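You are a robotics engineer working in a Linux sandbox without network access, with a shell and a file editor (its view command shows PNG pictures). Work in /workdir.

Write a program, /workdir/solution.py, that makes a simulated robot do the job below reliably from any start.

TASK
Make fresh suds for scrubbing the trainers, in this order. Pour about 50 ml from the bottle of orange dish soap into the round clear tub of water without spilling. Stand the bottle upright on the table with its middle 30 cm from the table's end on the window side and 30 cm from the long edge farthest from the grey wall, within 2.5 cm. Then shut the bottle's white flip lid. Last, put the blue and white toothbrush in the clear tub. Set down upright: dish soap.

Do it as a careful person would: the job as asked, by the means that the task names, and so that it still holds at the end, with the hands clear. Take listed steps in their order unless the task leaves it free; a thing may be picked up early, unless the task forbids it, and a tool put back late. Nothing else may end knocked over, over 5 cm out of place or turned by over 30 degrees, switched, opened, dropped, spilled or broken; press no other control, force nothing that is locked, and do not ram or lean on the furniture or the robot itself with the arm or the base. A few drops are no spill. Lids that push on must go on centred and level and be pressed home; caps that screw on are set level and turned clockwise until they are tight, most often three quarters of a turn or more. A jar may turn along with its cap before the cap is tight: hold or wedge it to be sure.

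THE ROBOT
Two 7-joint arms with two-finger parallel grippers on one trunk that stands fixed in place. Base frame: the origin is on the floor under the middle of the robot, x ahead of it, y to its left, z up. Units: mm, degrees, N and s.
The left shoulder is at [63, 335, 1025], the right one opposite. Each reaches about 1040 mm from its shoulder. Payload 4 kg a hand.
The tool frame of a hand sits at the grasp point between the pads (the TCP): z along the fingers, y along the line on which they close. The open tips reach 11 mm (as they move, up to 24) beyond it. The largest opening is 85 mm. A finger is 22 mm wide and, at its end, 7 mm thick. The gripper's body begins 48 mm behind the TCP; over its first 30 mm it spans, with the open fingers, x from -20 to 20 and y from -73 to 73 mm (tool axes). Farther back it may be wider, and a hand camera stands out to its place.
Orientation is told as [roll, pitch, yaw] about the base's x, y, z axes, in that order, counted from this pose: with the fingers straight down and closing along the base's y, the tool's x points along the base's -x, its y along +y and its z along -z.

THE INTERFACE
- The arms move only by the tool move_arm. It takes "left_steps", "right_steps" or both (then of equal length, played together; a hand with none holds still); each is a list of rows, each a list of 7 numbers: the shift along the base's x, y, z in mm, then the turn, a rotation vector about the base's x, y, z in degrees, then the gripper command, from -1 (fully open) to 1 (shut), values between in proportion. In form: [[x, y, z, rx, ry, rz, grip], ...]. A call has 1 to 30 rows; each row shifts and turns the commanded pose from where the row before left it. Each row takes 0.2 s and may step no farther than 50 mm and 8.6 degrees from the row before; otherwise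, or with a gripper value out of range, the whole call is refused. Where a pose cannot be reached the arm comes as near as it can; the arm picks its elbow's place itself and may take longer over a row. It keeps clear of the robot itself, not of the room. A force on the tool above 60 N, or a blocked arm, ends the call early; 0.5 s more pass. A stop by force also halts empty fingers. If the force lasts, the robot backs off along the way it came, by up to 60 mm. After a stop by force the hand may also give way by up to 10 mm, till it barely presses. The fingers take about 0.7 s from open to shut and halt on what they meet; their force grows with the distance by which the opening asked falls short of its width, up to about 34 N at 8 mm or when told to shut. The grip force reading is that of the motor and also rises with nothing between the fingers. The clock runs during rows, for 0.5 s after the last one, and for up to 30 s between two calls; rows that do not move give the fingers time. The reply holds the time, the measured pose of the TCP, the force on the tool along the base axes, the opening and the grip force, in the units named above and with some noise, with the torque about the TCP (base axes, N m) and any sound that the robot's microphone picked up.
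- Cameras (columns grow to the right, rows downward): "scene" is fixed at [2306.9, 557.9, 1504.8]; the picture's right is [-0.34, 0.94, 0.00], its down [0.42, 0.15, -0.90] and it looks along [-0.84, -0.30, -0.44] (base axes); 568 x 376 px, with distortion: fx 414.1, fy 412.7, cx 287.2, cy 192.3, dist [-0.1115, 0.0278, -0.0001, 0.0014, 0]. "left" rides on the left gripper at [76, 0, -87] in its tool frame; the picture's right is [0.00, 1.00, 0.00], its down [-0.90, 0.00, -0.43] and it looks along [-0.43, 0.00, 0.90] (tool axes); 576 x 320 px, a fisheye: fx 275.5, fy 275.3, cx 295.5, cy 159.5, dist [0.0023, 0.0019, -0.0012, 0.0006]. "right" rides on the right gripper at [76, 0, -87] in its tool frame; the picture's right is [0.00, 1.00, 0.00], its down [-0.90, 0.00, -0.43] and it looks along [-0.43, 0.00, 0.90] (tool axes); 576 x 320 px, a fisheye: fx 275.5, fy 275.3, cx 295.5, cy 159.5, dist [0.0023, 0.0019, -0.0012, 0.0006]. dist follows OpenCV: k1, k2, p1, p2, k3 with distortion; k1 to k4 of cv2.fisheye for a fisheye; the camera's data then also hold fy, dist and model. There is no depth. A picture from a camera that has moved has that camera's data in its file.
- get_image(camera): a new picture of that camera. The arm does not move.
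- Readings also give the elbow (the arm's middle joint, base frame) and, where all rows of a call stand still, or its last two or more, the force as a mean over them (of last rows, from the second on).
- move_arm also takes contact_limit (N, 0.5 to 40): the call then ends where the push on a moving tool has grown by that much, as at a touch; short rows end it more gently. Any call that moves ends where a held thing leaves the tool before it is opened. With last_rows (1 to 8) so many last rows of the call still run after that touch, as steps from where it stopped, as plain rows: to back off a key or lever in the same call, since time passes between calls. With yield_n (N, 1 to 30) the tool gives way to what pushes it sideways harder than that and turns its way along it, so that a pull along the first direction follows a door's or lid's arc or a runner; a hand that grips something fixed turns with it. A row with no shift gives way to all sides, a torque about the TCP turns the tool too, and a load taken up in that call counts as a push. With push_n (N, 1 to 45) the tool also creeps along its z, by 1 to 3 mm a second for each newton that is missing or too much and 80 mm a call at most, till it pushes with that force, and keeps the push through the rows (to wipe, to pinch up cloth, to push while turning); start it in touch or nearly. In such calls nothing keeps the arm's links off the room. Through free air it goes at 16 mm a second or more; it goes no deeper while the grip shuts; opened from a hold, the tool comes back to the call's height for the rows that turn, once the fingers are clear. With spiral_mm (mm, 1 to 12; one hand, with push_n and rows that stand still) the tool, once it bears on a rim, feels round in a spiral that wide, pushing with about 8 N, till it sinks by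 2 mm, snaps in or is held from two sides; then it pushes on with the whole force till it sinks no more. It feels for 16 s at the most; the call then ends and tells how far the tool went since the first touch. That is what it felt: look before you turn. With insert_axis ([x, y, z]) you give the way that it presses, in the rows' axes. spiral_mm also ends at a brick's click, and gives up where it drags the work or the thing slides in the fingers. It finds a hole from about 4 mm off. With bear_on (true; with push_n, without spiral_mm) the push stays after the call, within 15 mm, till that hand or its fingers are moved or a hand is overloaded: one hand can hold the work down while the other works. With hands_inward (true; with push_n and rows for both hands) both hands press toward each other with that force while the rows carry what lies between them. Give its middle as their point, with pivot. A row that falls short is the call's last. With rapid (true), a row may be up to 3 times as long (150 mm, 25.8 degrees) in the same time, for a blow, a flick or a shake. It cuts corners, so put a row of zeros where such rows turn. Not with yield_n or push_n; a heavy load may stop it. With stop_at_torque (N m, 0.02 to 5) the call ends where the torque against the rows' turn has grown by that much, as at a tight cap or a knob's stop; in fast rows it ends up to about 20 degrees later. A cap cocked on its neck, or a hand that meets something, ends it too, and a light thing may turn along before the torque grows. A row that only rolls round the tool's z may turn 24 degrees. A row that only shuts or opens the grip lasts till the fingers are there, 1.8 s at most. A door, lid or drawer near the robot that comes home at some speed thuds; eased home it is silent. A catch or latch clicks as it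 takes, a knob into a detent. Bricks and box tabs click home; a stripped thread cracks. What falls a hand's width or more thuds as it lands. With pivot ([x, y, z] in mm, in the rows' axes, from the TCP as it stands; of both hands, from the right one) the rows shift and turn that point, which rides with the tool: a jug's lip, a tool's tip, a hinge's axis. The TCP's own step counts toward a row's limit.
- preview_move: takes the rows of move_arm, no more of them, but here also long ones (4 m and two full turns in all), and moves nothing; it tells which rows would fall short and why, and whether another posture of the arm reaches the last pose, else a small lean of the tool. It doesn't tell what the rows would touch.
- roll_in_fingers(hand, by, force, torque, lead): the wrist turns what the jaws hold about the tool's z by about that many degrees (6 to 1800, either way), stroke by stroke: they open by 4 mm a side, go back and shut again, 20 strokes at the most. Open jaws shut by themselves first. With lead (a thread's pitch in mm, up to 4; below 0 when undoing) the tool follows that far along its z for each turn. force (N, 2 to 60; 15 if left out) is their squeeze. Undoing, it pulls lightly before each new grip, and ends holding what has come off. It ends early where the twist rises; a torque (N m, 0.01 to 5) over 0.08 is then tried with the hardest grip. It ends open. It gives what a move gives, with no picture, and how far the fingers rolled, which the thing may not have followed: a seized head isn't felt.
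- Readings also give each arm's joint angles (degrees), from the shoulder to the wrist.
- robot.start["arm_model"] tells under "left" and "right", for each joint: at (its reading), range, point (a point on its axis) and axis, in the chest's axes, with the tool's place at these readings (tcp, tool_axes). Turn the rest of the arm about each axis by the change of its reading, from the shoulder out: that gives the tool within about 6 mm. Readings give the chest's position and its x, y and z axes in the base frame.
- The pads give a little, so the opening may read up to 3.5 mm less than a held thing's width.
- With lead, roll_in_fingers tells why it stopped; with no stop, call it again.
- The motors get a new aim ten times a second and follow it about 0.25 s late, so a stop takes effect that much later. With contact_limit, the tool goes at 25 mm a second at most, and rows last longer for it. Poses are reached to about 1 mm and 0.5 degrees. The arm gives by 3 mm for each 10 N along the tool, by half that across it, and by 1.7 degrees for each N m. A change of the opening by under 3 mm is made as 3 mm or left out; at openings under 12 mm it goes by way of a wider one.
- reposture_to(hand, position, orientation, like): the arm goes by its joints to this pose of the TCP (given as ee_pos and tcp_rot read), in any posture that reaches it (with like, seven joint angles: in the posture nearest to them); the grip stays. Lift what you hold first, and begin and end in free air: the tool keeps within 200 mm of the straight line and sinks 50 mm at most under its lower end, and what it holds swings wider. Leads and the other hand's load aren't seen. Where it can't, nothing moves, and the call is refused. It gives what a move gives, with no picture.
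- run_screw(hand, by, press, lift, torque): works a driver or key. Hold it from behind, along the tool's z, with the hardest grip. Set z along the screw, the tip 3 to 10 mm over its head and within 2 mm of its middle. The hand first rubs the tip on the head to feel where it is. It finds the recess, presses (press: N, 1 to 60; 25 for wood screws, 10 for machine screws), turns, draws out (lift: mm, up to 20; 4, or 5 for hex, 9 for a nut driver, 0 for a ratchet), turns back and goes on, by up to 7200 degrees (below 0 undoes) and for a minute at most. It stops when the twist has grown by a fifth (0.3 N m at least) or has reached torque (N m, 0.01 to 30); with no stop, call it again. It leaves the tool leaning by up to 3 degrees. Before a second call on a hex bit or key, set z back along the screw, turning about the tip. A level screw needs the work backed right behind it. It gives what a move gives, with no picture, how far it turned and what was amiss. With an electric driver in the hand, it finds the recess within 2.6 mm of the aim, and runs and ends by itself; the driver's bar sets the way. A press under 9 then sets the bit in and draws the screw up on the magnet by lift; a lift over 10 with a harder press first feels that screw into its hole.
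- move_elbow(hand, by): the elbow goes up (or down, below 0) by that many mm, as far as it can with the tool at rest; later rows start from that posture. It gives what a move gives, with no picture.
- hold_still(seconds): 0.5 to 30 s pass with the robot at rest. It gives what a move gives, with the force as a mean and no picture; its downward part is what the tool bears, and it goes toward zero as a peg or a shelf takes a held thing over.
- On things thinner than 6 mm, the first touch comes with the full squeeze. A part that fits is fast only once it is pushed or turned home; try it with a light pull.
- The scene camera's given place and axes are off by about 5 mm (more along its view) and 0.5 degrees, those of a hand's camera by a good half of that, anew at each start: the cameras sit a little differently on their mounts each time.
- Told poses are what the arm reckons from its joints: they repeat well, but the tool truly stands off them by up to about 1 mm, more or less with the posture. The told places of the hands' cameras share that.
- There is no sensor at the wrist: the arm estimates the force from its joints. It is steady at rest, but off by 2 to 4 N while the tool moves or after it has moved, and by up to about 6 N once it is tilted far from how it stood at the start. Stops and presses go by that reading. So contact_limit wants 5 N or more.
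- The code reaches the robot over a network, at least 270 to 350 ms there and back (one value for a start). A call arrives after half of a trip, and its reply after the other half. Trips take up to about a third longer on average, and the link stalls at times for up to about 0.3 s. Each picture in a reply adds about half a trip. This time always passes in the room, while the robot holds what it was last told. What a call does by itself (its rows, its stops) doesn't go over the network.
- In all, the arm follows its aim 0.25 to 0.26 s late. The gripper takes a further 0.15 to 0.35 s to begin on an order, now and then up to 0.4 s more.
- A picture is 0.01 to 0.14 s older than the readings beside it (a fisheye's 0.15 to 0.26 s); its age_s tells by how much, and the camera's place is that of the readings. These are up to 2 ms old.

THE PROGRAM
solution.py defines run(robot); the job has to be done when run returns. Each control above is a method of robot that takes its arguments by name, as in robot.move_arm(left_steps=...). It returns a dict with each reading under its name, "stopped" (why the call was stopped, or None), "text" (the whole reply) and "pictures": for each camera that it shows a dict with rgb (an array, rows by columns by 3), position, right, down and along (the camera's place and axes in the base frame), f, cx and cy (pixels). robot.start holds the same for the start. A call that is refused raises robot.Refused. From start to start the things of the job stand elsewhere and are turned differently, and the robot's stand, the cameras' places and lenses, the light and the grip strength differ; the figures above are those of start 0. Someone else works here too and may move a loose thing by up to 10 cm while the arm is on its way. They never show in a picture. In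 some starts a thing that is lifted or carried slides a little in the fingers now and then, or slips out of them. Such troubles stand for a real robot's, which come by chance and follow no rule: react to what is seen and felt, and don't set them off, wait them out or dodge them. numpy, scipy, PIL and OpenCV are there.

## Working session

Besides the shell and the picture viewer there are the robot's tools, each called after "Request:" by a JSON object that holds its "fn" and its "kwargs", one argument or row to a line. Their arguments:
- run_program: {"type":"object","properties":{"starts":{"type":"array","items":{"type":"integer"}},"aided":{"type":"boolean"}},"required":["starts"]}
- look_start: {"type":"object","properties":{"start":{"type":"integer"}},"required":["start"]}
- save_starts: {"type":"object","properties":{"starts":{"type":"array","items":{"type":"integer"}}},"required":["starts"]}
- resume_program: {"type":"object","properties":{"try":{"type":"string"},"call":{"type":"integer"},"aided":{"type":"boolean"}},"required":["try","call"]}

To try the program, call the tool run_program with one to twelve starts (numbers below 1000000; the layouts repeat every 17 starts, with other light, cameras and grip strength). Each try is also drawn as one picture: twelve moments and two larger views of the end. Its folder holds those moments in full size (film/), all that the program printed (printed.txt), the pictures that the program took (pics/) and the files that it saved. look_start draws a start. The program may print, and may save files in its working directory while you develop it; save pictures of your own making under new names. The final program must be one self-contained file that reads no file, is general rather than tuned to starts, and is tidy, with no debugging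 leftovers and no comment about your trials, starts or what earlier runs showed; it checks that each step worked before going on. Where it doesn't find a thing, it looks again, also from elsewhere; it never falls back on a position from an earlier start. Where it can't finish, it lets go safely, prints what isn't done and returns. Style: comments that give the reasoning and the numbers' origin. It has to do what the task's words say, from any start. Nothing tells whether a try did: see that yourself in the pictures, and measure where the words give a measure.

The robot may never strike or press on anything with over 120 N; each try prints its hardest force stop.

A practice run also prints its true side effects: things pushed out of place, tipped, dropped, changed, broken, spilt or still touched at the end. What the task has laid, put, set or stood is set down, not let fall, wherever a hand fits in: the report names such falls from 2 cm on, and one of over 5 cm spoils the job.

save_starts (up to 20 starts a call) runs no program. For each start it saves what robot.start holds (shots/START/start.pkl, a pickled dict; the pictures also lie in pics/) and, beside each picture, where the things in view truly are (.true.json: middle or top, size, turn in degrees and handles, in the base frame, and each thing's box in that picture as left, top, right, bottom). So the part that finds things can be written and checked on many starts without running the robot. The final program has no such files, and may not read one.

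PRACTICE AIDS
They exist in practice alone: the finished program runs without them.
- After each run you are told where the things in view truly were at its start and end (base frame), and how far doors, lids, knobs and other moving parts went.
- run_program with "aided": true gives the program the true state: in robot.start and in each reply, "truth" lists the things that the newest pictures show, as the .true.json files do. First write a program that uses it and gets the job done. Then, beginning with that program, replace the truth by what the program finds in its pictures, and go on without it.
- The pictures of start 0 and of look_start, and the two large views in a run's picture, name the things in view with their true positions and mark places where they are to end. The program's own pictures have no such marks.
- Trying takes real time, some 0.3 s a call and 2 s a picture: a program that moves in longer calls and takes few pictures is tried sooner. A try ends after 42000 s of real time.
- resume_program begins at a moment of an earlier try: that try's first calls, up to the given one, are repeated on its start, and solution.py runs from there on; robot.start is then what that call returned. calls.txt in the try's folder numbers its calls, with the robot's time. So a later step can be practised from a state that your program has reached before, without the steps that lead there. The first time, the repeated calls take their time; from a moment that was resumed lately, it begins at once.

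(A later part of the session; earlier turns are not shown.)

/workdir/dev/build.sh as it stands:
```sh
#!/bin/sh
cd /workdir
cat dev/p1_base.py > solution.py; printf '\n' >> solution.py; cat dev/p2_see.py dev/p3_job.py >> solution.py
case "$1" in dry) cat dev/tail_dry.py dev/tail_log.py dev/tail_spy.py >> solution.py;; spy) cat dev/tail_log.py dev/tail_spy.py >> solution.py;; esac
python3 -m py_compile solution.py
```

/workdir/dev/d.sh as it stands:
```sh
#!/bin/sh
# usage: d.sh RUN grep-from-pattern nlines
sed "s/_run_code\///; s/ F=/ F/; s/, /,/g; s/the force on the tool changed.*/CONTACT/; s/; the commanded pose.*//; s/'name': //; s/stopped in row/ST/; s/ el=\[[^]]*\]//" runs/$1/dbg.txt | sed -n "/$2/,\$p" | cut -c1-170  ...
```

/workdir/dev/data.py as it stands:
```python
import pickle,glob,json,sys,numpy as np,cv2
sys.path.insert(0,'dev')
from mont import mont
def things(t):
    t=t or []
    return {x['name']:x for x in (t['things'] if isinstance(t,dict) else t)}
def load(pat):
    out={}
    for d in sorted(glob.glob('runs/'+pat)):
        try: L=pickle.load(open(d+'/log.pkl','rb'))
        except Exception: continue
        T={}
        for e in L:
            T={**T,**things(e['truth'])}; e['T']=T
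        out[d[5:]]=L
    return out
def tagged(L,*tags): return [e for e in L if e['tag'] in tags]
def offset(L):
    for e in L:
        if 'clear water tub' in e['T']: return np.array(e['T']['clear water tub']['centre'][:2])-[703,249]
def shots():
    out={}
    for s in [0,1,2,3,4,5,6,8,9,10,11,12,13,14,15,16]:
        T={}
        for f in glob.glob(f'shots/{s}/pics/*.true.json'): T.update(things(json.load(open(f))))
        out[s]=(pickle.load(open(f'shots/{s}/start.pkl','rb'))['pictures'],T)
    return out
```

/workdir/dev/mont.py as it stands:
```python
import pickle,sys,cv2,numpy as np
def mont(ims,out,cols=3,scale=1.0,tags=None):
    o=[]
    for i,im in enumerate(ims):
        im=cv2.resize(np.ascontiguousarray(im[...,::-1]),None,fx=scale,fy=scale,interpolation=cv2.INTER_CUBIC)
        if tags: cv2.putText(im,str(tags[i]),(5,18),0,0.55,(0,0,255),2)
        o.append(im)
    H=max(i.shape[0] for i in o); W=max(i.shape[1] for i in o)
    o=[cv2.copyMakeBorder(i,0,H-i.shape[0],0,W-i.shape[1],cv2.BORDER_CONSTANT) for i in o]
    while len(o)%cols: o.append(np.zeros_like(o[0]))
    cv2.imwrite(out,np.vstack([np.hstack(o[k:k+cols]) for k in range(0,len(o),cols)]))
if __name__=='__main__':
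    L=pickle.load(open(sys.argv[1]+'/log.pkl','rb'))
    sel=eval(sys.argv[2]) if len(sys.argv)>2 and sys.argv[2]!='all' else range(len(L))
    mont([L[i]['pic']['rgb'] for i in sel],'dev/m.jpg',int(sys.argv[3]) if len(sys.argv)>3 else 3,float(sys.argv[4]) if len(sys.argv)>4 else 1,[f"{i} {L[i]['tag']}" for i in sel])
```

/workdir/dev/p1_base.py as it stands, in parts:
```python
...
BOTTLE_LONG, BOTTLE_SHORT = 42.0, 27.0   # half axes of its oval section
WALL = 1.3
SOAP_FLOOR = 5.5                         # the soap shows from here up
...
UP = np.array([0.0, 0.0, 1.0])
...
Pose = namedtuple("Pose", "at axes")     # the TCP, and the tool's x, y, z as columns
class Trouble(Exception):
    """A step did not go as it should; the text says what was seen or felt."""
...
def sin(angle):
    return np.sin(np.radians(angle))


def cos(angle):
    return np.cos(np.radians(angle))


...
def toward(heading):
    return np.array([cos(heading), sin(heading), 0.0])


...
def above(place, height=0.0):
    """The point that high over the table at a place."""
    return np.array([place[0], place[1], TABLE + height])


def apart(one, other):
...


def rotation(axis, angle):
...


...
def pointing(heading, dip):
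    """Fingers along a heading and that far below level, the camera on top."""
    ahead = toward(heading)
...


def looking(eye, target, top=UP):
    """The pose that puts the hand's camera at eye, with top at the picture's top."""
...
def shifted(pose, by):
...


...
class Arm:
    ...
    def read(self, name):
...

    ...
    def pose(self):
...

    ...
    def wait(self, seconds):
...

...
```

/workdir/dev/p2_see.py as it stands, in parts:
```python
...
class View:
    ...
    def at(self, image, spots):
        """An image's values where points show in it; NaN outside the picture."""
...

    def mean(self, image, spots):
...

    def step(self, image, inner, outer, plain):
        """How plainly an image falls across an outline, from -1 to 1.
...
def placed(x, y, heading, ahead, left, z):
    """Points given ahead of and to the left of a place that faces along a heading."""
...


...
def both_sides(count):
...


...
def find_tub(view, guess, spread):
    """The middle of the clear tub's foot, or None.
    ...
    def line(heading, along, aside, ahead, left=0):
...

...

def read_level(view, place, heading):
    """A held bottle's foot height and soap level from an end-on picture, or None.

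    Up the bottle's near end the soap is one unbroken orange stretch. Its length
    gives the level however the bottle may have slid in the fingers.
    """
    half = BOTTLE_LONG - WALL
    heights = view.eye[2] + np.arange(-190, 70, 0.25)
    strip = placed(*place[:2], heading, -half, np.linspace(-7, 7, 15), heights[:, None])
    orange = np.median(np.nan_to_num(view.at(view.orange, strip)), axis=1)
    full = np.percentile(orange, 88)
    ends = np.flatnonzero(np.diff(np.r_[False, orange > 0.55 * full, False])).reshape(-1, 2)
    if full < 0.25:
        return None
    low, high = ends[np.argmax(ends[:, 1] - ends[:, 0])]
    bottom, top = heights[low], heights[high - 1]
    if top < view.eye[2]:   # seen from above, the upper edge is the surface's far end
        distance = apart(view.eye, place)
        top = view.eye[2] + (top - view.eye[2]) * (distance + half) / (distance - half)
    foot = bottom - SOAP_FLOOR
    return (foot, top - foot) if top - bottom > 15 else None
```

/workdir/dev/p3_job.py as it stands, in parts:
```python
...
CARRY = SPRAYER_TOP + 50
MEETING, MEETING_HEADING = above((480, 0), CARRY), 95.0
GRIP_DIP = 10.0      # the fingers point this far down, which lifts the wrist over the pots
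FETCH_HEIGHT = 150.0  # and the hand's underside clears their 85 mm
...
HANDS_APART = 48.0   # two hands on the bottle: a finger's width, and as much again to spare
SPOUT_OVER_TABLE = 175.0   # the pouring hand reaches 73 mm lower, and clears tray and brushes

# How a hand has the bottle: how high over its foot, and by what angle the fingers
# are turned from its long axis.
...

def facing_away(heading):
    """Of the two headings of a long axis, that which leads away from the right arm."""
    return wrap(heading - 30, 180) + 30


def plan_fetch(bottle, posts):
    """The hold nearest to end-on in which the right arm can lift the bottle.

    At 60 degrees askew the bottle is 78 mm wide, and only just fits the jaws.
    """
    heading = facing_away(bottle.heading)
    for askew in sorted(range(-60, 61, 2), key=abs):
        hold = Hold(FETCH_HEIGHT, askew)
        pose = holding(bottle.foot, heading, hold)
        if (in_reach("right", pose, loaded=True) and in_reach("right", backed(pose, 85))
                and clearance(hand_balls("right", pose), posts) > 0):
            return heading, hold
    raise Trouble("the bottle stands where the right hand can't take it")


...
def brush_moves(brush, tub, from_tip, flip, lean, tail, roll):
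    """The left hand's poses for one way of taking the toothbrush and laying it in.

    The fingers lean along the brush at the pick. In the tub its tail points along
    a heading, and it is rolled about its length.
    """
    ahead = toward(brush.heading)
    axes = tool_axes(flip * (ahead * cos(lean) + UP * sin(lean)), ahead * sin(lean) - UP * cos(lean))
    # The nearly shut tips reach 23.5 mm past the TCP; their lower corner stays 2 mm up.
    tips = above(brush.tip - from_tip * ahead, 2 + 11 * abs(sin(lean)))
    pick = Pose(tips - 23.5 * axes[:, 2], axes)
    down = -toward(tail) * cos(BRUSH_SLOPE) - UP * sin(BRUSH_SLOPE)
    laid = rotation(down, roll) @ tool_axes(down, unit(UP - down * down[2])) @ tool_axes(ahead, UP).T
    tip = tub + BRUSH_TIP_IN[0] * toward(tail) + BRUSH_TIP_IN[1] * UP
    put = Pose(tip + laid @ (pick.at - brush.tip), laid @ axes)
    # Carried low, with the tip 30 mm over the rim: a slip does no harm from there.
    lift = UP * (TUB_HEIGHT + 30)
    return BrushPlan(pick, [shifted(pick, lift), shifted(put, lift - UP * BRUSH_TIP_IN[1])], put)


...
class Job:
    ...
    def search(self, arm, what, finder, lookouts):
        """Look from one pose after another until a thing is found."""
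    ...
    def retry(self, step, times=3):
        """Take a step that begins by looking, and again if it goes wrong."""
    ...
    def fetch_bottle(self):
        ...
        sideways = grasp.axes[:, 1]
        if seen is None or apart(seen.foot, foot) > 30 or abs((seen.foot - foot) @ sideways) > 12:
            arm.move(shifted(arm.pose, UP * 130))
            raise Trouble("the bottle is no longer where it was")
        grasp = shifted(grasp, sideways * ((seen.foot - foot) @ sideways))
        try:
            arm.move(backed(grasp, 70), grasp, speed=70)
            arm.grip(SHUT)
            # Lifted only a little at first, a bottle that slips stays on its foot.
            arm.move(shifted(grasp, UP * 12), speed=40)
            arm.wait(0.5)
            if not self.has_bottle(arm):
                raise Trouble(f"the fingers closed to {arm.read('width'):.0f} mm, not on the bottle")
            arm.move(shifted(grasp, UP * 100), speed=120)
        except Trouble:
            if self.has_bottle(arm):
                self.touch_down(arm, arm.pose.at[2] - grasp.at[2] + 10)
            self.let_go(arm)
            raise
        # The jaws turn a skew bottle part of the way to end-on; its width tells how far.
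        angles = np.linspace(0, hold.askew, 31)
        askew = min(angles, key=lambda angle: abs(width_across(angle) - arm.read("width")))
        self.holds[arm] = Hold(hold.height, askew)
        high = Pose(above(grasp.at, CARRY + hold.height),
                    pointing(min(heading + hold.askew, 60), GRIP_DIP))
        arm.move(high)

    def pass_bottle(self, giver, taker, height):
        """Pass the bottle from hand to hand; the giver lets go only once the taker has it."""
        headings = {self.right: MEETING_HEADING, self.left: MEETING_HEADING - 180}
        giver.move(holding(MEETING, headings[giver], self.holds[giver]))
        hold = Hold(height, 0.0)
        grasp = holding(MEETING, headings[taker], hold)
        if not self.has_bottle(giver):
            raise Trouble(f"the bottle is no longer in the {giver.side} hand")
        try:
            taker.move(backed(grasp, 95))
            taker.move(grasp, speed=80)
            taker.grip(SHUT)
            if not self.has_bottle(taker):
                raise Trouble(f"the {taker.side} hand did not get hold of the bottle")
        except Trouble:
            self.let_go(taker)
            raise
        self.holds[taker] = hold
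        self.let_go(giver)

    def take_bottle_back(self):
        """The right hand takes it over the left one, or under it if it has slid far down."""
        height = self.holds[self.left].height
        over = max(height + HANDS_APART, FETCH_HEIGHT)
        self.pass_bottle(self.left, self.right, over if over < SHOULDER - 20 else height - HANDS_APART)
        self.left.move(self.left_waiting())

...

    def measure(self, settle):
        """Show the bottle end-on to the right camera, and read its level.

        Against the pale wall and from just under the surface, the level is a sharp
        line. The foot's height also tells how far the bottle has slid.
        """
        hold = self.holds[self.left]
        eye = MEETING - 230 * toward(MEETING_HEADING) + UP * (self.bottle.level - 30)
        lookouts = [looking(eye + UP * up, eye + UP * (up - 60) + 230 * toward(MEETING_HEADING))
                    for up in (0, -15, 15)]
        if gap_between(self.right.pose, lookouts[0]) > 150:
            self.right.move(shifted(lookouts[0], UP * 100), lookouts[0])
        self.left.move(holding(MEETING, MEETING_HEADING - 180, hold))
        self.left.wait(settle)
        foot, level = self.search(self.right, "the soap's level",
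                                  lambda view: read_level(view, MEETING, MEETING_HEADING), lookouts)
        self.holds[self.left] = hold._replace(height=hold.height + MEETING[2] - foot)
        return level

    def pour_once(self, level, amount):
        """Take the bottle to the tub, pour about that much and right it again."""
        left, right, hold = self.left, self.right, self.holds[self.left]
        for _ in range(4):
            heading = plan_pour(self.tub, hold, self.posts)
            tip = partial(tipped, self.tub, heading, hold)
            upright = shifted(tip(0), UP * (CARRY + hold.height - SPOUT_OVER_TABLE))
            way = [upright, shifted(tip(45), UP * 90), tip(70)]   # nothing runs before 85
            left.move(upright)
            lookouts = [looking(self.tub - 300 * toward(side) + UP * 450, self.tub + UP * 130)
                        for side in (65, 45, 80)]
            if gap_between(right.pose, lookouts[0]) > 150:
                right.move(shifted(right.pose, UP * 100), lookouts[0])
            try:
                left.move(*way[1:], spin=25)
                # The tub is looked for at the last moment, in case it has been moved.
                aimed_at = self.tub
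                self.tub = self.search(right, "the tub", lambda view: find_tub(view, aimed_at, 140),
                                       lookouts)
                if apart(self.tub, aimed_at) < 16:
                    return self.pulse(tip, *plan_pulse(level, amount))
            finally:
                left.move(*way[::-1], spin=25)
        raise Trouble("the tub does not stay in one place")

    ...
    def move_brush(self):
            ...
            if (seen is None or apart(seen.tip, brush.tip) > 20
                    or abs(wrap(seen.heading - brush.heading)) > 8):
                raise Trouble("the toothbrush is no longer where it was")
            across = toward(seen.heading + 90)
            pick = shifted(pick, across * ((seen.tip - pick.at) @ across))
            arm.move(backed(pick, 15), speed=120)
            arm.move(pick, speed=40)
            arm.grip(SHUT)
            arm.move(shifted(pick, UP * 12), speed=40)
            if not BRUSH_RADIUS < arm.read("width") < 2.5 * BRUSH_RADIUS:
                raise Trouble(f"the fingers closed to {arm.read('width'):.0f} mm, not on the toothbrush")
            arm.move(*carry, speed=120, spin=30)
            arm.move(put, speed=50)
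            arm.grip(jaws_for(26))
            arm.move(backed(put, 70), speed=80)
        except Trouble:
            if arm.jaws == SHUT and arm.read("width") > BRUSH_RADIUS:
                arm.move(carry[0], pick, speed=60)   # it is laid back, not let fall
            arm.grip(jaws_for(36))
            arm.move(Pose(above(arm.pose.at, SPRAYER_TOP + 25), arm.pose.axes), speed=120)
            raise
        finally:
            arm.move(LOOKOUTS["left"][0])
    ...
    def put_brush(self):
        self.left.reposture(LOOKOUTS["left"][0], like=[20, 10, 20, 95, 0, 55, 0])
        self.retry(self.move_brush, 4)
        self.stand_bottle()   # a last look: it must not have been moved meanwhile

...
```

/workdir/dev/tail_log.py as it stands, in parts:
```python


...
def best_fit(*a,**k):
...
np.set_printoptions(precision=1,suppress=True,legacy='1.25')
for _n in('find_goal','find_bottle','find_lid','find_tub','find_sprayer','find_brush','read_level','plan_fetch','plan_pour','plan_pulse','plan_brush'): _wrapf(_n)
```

```bash
cd /workdir; for s in 23 33; do sh dev/d.sh 013_start$s 'put_brush' 30 | sed 's/ q=.*\]//; s/put_brush\/retry\///' | cut -c1-200; done; grep -h "LEVEL" runs/01[23]*/dbg.txt | paste - - | sed 's/Hold(height=//g; s/, askew=0.0)//g' | awk '{printf "%.1f %.1f | %.1f %.1f | dlevel %.2f\n",$2,$3,$5,$6,$2-$5}'
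```

```text
#70 [277] t=165.4 put_brush/reposture reposture_to left p=[542.6,280.0,1115.9] F[0.0,-0.4,0.8]  w=85.2  
#71 [279] t=166.4 put_brush/reposture/move 1 left p=[541.5,279.6,1115.9] F[0.1,0.3,0.8]  w=85.2  
#72 [280] PIC 16 left move_brush/search/look
   > find_tub [701.  245.7 720. ] fit [0.71]
#73 [282] PIC 17 left move_brush/search/look
   > find_brush Brush(tip=([536. ,190.8,727. ]),heading=-91.26532785181408) fit [0.7,0.77,0.77,0.54]
   > plan_brush (([539.5,345.8,745.5]),([701. ,332. ,817.9]),([-0.,-0.,-1.]),([ 0. , 0.4,-0.9]),{95: 0.0,110: 0.017361111111111112,125: 0.10069444444444445,140: 0.1041666
#74 [290] t=173.8 move_brush/move 21 left p=[538.6,346.4,835.8] F[-1.5,0.2,0.8]  w=35.7  
#75 [291] PIC 18 left move_brush/look
   > find_brush Brush(tip=([533.9,197.7,727. ]),heading=-91.17392045103347) fit [0.71,0.74,0.74,0.53]
#76 [294] t=176.5 move_brush/move 6 left p=[537.1,345.8,760.8] F[-1.9,0.0,1.7]  w=35.7  
#77 [296] t=177.7 move_brush/move 2 left p=[536.6,345.4,745.0] F[-2.9,-0.1,1.5]  w=35.7  
#78 [301] t=179.3 move_brush/grip 1 left p=[537.0,345.4,745.7] F[-2.9,0.0,2.4] [-3.01,-0.06,2.01] w=13.2  
#79 [306] t=180.5 move_brush/move 2 left p=[537.1,346.3,757.4] F[-1.7,0.2,0.8]  w=13.2  
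#80 [314] t=182.7 move_brush/move 16 left p=[543.8,345.7,834.3] F[-1.7,0.1,0.2]  w=0.0 ST 7 (left hand): the held thing left the t
#81 [318] t=184.3 move_brush/grip 1 left p=[544.0,345.6,834.3] F[-1.5,0.2,0.1] [-1.54,0.25,0.15] w=36.0  
#82 [321] t=186.9 move_brush/move 9 left p=[543.6,345.9,980.0] F[-0.9,0.2,1.1]  w=36.0  
#83 [325] t=190.7 move_brush/move 15 left p=[542.8,279.2,1116.7] F[-0.5,-0.6,0.5]  w=36.0  
#84 [327] t=192.7 move_brush/grip 1 left p=[542.8,279.5,1116.4] F[-0.3,-0.6,0.4] [-0.46,-0.66,0.49] w=85.2  
#85 [328] PIC 19 left move_brush/search/look
   > find_tub [700.6 245.5 720. ] fit [0.72]
#86 [329] PIC 20 left move_brush/search/look
   > find_brush Brush(tip=([541. ,206.2,727. ]),heading=-95.32449281649534) fit [0.65,0.72,0.72,0.63]
   > plan_brush (([551.7,320.6,747.3]),([665.4,280.6,801.5]),([-0. ,-0.2,-1. ]),([-0.2, 0.2,-1. ]),{95: 0.0,110: 0.0,125: 0.013888888888888888,140: 0.034722222222222224,1
#87 [335] t=199.3 move_brush/move 21 left p=[552.9,339.8,835.4] F[-1.1,0.2,0.3]  w=36.0  
#88 [337] PIC 21 left move_brush/look
   > find_brush Brush(tip=([541.4,210.9,727. ]),heading=-92.97374137858476) fit [0.71,0.77,0.77,0.63]
#89 [340] t=202.1 move_brush/move 6 left p=[547.5,323.7,762.2] F[-0.8,0.3,0.6]  w=36.0  
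#90 [342] t=203.2 move_brush/move 2 left p=[546.7,321.4,747.1] F[-1.3,-0.1,2.1]  w=36.3  
#91 [348] t=205.1 move_brush/grip 1 left p=[547.3,321.5,748.2] F[-1.0,0.1,2.9] [-1.07,-0.11,2.29] w=9.6  
#71 [286] t=173.0 put_brush/reposture reposture_to left p=[541.6,279.2,1116.1] F[0.3,-1.6,-0.3]  w=85.3  
#72 [287] t=174.0 put_brush/reposture/move 1 left p=[542.7,280.4,1116.2] F[-0.1,-1.7,-0.5]  w=85.3  
#73 [289] PIC 16 left move_brush/search/look
   > find_tub [748.3 197.6 720. ] fit [0.67]
#74 [291] PIC 17 left move_brush/search/look
   > find_brush Brush(tip=([600.1,129.2,727. ]),heading=-93.96848496249056) fit [0.67,0.76,0.76,0.55]
   > plan_brush (([608.8,253.9,745.5]),([763.7,255.1,804.4]),([-0.,-0.,-1.]),([ 0.1, 0.4,-0.9]),{95: 0.041666666666666664,110: 0.059027777777777776,125: 0.020833333333333
#75 [296] t=180.5 move_brush/move 20 left p=[608.3,254.0,834.9] F[-1.0,0.2,-0.4]  w=35.9  
#76 [297] PIC 18 left move_brush/look
   > find_brush Brush(tip=([603.2,130.5,727. ]),heading=-93.41665396017356) fit [0.71,0.79,0.79,0.55]
#77 [300] t=183.3 move_brush/move 6 left p=[610.8,253.2,760.8] F[-0.2,0.5,0.0]  w=35.9  
#78 [304] t=185.3 move_brush/move 2 left p=[611.0,254.6,746.1] F[0.1,-1.3,2.1]  w=35.9  
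#79 [308] t=186.7 move_brush/grip 1 left p=[612.2,255.2,747.5] F[0.9,-0.5,4.0] [0.55,-0.83,3.37] w=12.8  
#80 [312] t=188.1 move_brush/move 2 left p=[608.6,254.0,755.0] F[-0.7,-0.1,-0.4]  w=12.8  
#81 [314] t=189.1 move_brush/move 1 left p=[611.3,253.7,757.3] F[-1.1,-0.1,0.1]  w=12.8  
#82 [319] t=191.2 move_brush/move 15 left p=[616.8,254.2,834.9] F[-0.6,0.2,0.3]  w=0.0 ST 8 (left hand): the held thing left th
#83 [320] t=192.9 move_brush/grip 1 left p=[616.6,253.7,835.0] F[-0.6,-0.1,0.4] [-0.68,-0.12,0.33] w=35.9  
#84 [323] t=195.5 move_brush/move 9 left p=[616.7,254.5,980.8] F[0.0,-0.1,-1.8]  w=35.9  
#85 [327] t=199.2 move_brush/move 14 left p=[542.4,279.3,1115.6] F[-0.1,-1.0,-0.1]  w=35.9  
#86 [329] t=200.8 move_brush/grip 1 left p=[542.5,279.6,1115.2] F[-0.1,-1.0,0.1] [-0.1,-0.97,0.08] w=84.8  
#87 [330] PIC 19 left move_brush/search/look
   > find_tub [748.1 197.4 720. ] fit [0.65]
#88 [332] PIC 20 left move_brush/search/look
   > find_brush Brush(tip=([593.5,170.4,727. ]),heading=-92.61672910143542) fit [0.64,0.77,0.77,0.63]
   > plan_brush (([600.6,325.3,745.5]),([791.2,272.2,817.9]),([-0.,-0.,-1.]),([ 0.2, 0.4,-0.9]),{95: 0.05555555555555555,110: 0.1597222222222222,125: 0.1736111111111111,1
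#89 [338] t=207.3 move_brush/move 21 left p=[601.1,325.2,835.3] F[-0.4,-0.8,1.4]  w=36.3  
#90 [340] PIC 21 left move_brush/look
   > find_brush Brush(tip=([593.7,177.8,727. ]),heading=-93.96986906929592) fit [0.69,0.72,0.72,0.64]
#91 [343] t=211.0 move_brush/move 6 left p=[603.8,325.6,761.2] F[-1.5,-0.4,-0.6]  w=36.3  
#92 [346] t=212.2 move_brush/move 2 left p=[604.7,324.5,746.7] F[-1.4,-0.2,2.1]  w=36.8  
93.5 104.3 | 93.2 104.3 | dlevel 0.25
99.8 98.9 | 99.2 103.2 | dlevel 0.50
119.5 108.5 | 120.2 113.4 | dlevel -0.75
107.8 111.0 | 107.0 121.7 | dlevel 0.75
115.5 101.8 | 114.8 102.2 | dlevel 0.75
96.2 100.2 | 96.8 101.4 | dlevel -0.50
103.0 99.0 | 103.0 99.2 | dlevel 0.00
118.0 98.4 | 117.2 102.1 | dlevel 0.75
107.5 100.8 | 107.8 100.2 | dlevel -0.25
110.5 99.0 | 108.2 112.2 | dlevel 2.25
105.5 115.5 | 108.8 118.8 | dlevel -3.25
108.5 125.2 | 107.5 136.5 | dlevel 1.00
105.5 134.0 | 101.0 102.0 | dlevel 4.50
100.8 101.0 | 96.0 98.8 | dlevel 4.75
96.2 99.0 | 113.0 101.0 | dlevel -16.75
112.5 101.6 | 116.2 103.8 | dlevel -3.75
116.0 104.5 | 94.5 101.8 | dlevel 21.50
93.2 111.0 | 0.0 0.0 | dlevel 93.25
```

```bash
cd /workdir && python3 - <<'E'
import sys; sys.path.insert(0,'dev')
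from data import *
D=load('013*')
ims=[];tags=[]
for n in ('013_start23','013_start33'):
    L=D[n]
    for i,e in enumerate(L):
        if 'move_brush' in e['tag'] and i>=17: ims.append(e['pic']['rgb']); tags.append(f'{n[-2:]} {i}')
print(tags)
sel=[i for i,t in enumerate(tags)]
mont(ims,'dev/m.jpg',4,0.7,tags)
E
```

```text
['23 17', '23 18', '23 19', '23 20', '23 21', '23 22', '33 17', '33 18', '33 19', '33 20', '33 21', '33 22']
```

View /workdir/dev/m.jpg

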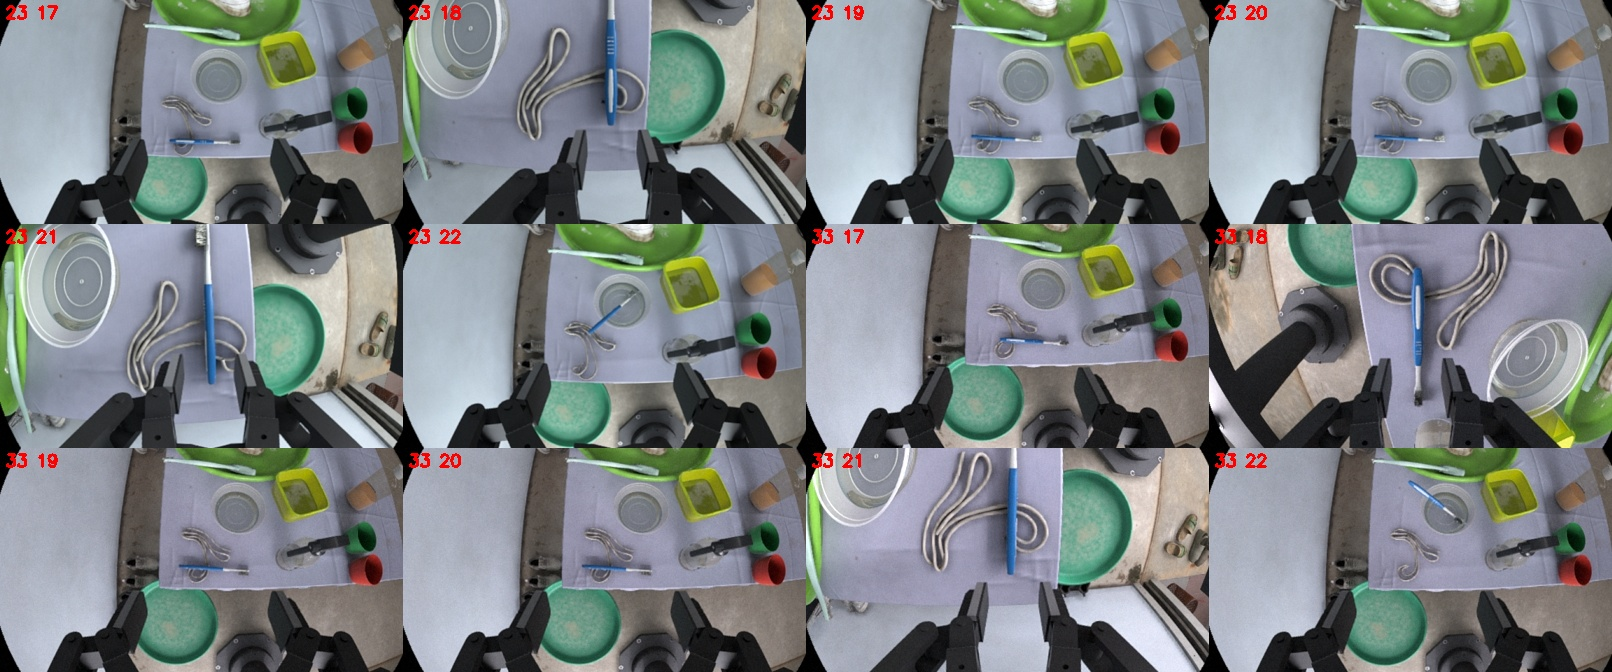

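```bash
cd /workdir && cp -r dev/p1_base.py dev/p2_see.py dev/p3_job.py /tmp/ && python3 - <<'E'
s=open('dev/p2_see.py').read()
old=s[s.index("def read_level"):]
new='''def find_held_bottle(view, place, heading):
    """A bottle held near a place with its right side to the camera, or None.

    It can slide and lean between the pads, but only across the line of sight. So
    the soap's outline tells its foot, its lean along the heading and its level.
    """
    long, short = BOTTLE_LONG - WALL, BOTTLE_SHORT - WALL
    ends = long * both_sides(16)
    low = np.linspace(15, 60, 16)      # the heights that the hand leaves in view
    round_front = np.linspace(25, 155, 16)
    free_end = np.linspace(25, 55, 16)   # the part of the oval beyond the fingertips

    def score(ahead, up, lean, level):
        def spot(along, aside, height):
            return placed(*place[:2], heading, ahead + along * cos(lean) + height * sin(lean), aside,
                          place[2] + up + height * cos(lean) - along * sin(lean))

        def side(out):
            return spot(ends + out * np.sign(ends), 0, low)

        def floor(out):
            return spot(long * cos(round_front), -short * sin(round_front), SOAP_FLOOR - out)

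        def surface(out):
            # Seen from below, the soap ends at the surface's near rim; else at its far rim.
            rim = np.sign(view.eye[2] - place[2] - up - level) * short * sin(free_end)
            along = long * cos(free_end)
            return spot(along, rim, level + along * np.tan(np.radians(lean)) + out)

        return np.mean([view.step(view.orange, edge(-gap), edge(gap), 0.5)
                        for edge in (side, floor, surface) for gap in (1.0, 4.0)], axis=0)

    (ahead, up, lean, level), fit = best_fit(score, [0, -10, 0, 100], [30, 35, 15, 55], rounds=24)
    foot = placed(*place[:2], heading, ahead, 0, place[2] + up)
    return (foot, lean, level) if fit > 0.3 else None

'''
s=s.replace(old,new)
open('dev/p2_see.py','w').write(s)

s=open('dev/p3_job.py').read()
def rep(a,b):
    global s
    assert s.count(a)==1,(s.count(a),a)
    s=s.replace(a,b)
rep('''GRIP_DIP = 10.0 ''','''# The level is read a little higher, where the right camera has the pale wall behind it.
SHOW, SHOW_HEADING = above((640, 130), CARRY + 60), -15.0
GRIP_DIP = 10.0 ''')
rep(s[s.index("# How a hand has the bottle"):s.index("def facing_away")],'''# How a hand has the bottle: the TCP's height over its foot and depth past its axis,
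# and the angles by which the fingers are turned from its long axis and from level.
Hold = namedtuple("Hold", "height deep askew dip")


def width_across(askew):
    return 2 * math.hypot(BOTTLE_SHORT * cos(askew), BOTTLE_LONG * sin(askew))


def fresh_hold(height, askew=0.0):
    """The bottle's near end stays 38 mm from the TCP, 10 mm short of the palm."""
    return Hold(height, 38 - width_across(90 - askew) / 2, askew, GRIP_DIP)


def holding(foot, heading, hold):
    """The hand's pose on an upright bottle whose long axis has that heading."""
    heading += hold.askew
    return Pose(foot + UP * hold.height + hold.deep * toward(heading), pointing(heading, hold.dip))


''')
rep("hold = Hold(FETCH_HEIGHT, askew)","hold = fresh_hold(FETCH_HEIGHT, askew)")
rep('''            # Lifted only a little at first, a bottle that slips stays on its foot.
            arm.move(shifted(grasp, UP * 12), speed=40)
            arm.wait(0.5)
''','')
rep("self.holds[arm] = Hold(hold.height, askew)","self.holds[arm] = hold._replace(askew=askew)")
rep("hold = Hold(height, 0.0)","hold = fresh_hold(height)")
rep('''        height = self.holds[self.left].height
''','''        height = self.holds[self.left].height
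        self.right.move(Pose(MEETING + (20, -200, 150), pointing(80, GRIP_DIP)))
''')
rep(s[s.index("    def measure(self, settle):"):s.index("    def pour_once")],'''    def measure(self, settle):
        """Show the bottle to the right camera; read its level and how it sits in the hand.

        From just under the surface's height, the level is a sharp line.
        """
        left, right, hold = self.left, self.right, self.holds[self.left]
        sight = 230 * toward(SHOW_HEADING + 90)
        eye = SHOW - sight + UP * (self.bottle.level - 25)
        lookouts = [looking(eye + UP * up, eye + sight + UP * (up - 60)) for up in (0, -15, 15)]
        moves = [partial(left.move, holding(SHOW, SHOW_HEADING, hold)), partial(right.move, lookouts[0])]
        # Whichever hand is in the middle makes room first.
        for move in moves if left.pose.at[1] < SHOW[1] else moves[::-1]:
            move()
        left.wait(settle)
        foot, lean, level = self.search(right, "the soap's level",
                                        lambda view: find_held_bottle(view, SHOW, SHOW_HEADING), lookouts)
        grip = rotation(toward(SHOW_HEADING + 90), -lean) @ (left.pose.at - foot)
        self.holds[left] = Hold(grip[2], grip @ toward(SHOW_HEADING), 0.0, hold.dip - lean)
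        return level

    def watch_tub(self):
        """Where the right camera sees the tub now. It looks from over the sprayer."""
        lookouts = [looking(self.tub - 300 * toward(side) + UP * 450, self.tub + UP * 130)
                    for side in (65, 45, 80)]
        return self.search(self.right, "the tub", lambda view: find_tub(view, self.tub, 140), lookouts)

''')
rep(s[s.index("            lookouts = [looking(self.tub - 300 * toward(side) + UP * 450, self.tub + UP * 130)\n                        for side in (65, 45, 80)]\n            if gap"):s.index("            try:\n                left.move(*way[1:]")],'')
rep('''                aimed_at = self.tub
                self.tub = self.search(right, "the tub", lambda view: find_tub(view, aimed_at, 140),
                                       lookouts)
''','''                aimed_at, self.tub = self.tub, self.watch_tub()
''')
rep("left, right, hold = self.left, self.right, self.holds[self.left]\n        for _ in range(4):","left, hold = self.left, self.holds[self.left]\n        for _ in range(4):")
rep('''            arm.move(shifted(pick, UP * 12), speed=40)
''','')
rep('''            arm.move(*carry, speed=120, spin=30)
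''','''            arm.move(*carry, speed=120, spin=30)
            if apart(self.watch_tub(), self.tub) > MOVED:
                raise Trouble("the tub is no longer where it was")
''')
rep("if apart(self.tub, aimed_at) < 16:","if apart(self.tub, aimed_at) < MOVED:")
rep("SPOUT_OVER_TABLE = 175.0 ","MOVED = 16.0         # twice what the two cameras differ by on a thing that stands still\nSPOUT_OVER_TABLE = 175.0 ")
rep("    # Carried low, with the tip 30 mm over the rim: a slip does no harm from there.\n","    # Its tip passes 30 mm over the rim; much higher, the hanging hand is out of reach.\n")
rep("        self.retry(self.move_brush, 4)\n","        self.watch_tub()   # the right hand takes its post before the left one sets out\n        self.retry(self.move_brush, 4)\n")
open('dev/p3_job.py','w').write(s)
E
sed -i "s/'read_level'/'find_held_bottle'/" dev/tail_log.py; sh dev/build.sh dry; cat dev/t5.py
```

```text
exec(open('dev/env.py').read())
for s,(P,T) in shots().items():
    tub=above(T['clear water tub']['centre']); off=tub[:2]-[703,249]; b=T['blue toothbrush']; d=T['dish soap bottle']
    x,y=np.array([576,108])+off
    posts=[(x,y,42,160)]+[(*placed(x,y,100,a,0,0)[:2],16,235) for a in(-35,0,35)]
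    br=Brush(above(np.array(b['centre'])+92*toward(b['yaw']),7),b['yaw'])
    o=[]
    for laces in({g:0 for g in range(95,156,15)},{155:0}):
        t0=time.time(); WAY=[]; bm=brush_moves
        def brush_moves(*a):
            r=bm(*a); WAY.append((a[2:],r)); return r
        try:
            p=plan_brush(br,tub,posts,laces); w=next(a for a,r in WAY if r is p)
            o.append((w,round(clearance(np.vstack([hand_balls('left',q) for q in along_path([p.pick,*p.carry,p.put])]),posts)),round(twist(p.pick)),round(twist(p.put)),round(time.time()-t0,1)))
        except Trouble as e: o.append('X')
        brush_moves=bm
    print(s,plan_fetch(Bottle(above(d['centre']),d['yaw'],100),posts)[1].askew,plan_pour(tub,Hold(105,0),posts),o)
for l in(85,100,120): print([np.round(plan_pulse(l,a),1) for a in(48,20,8)])
```

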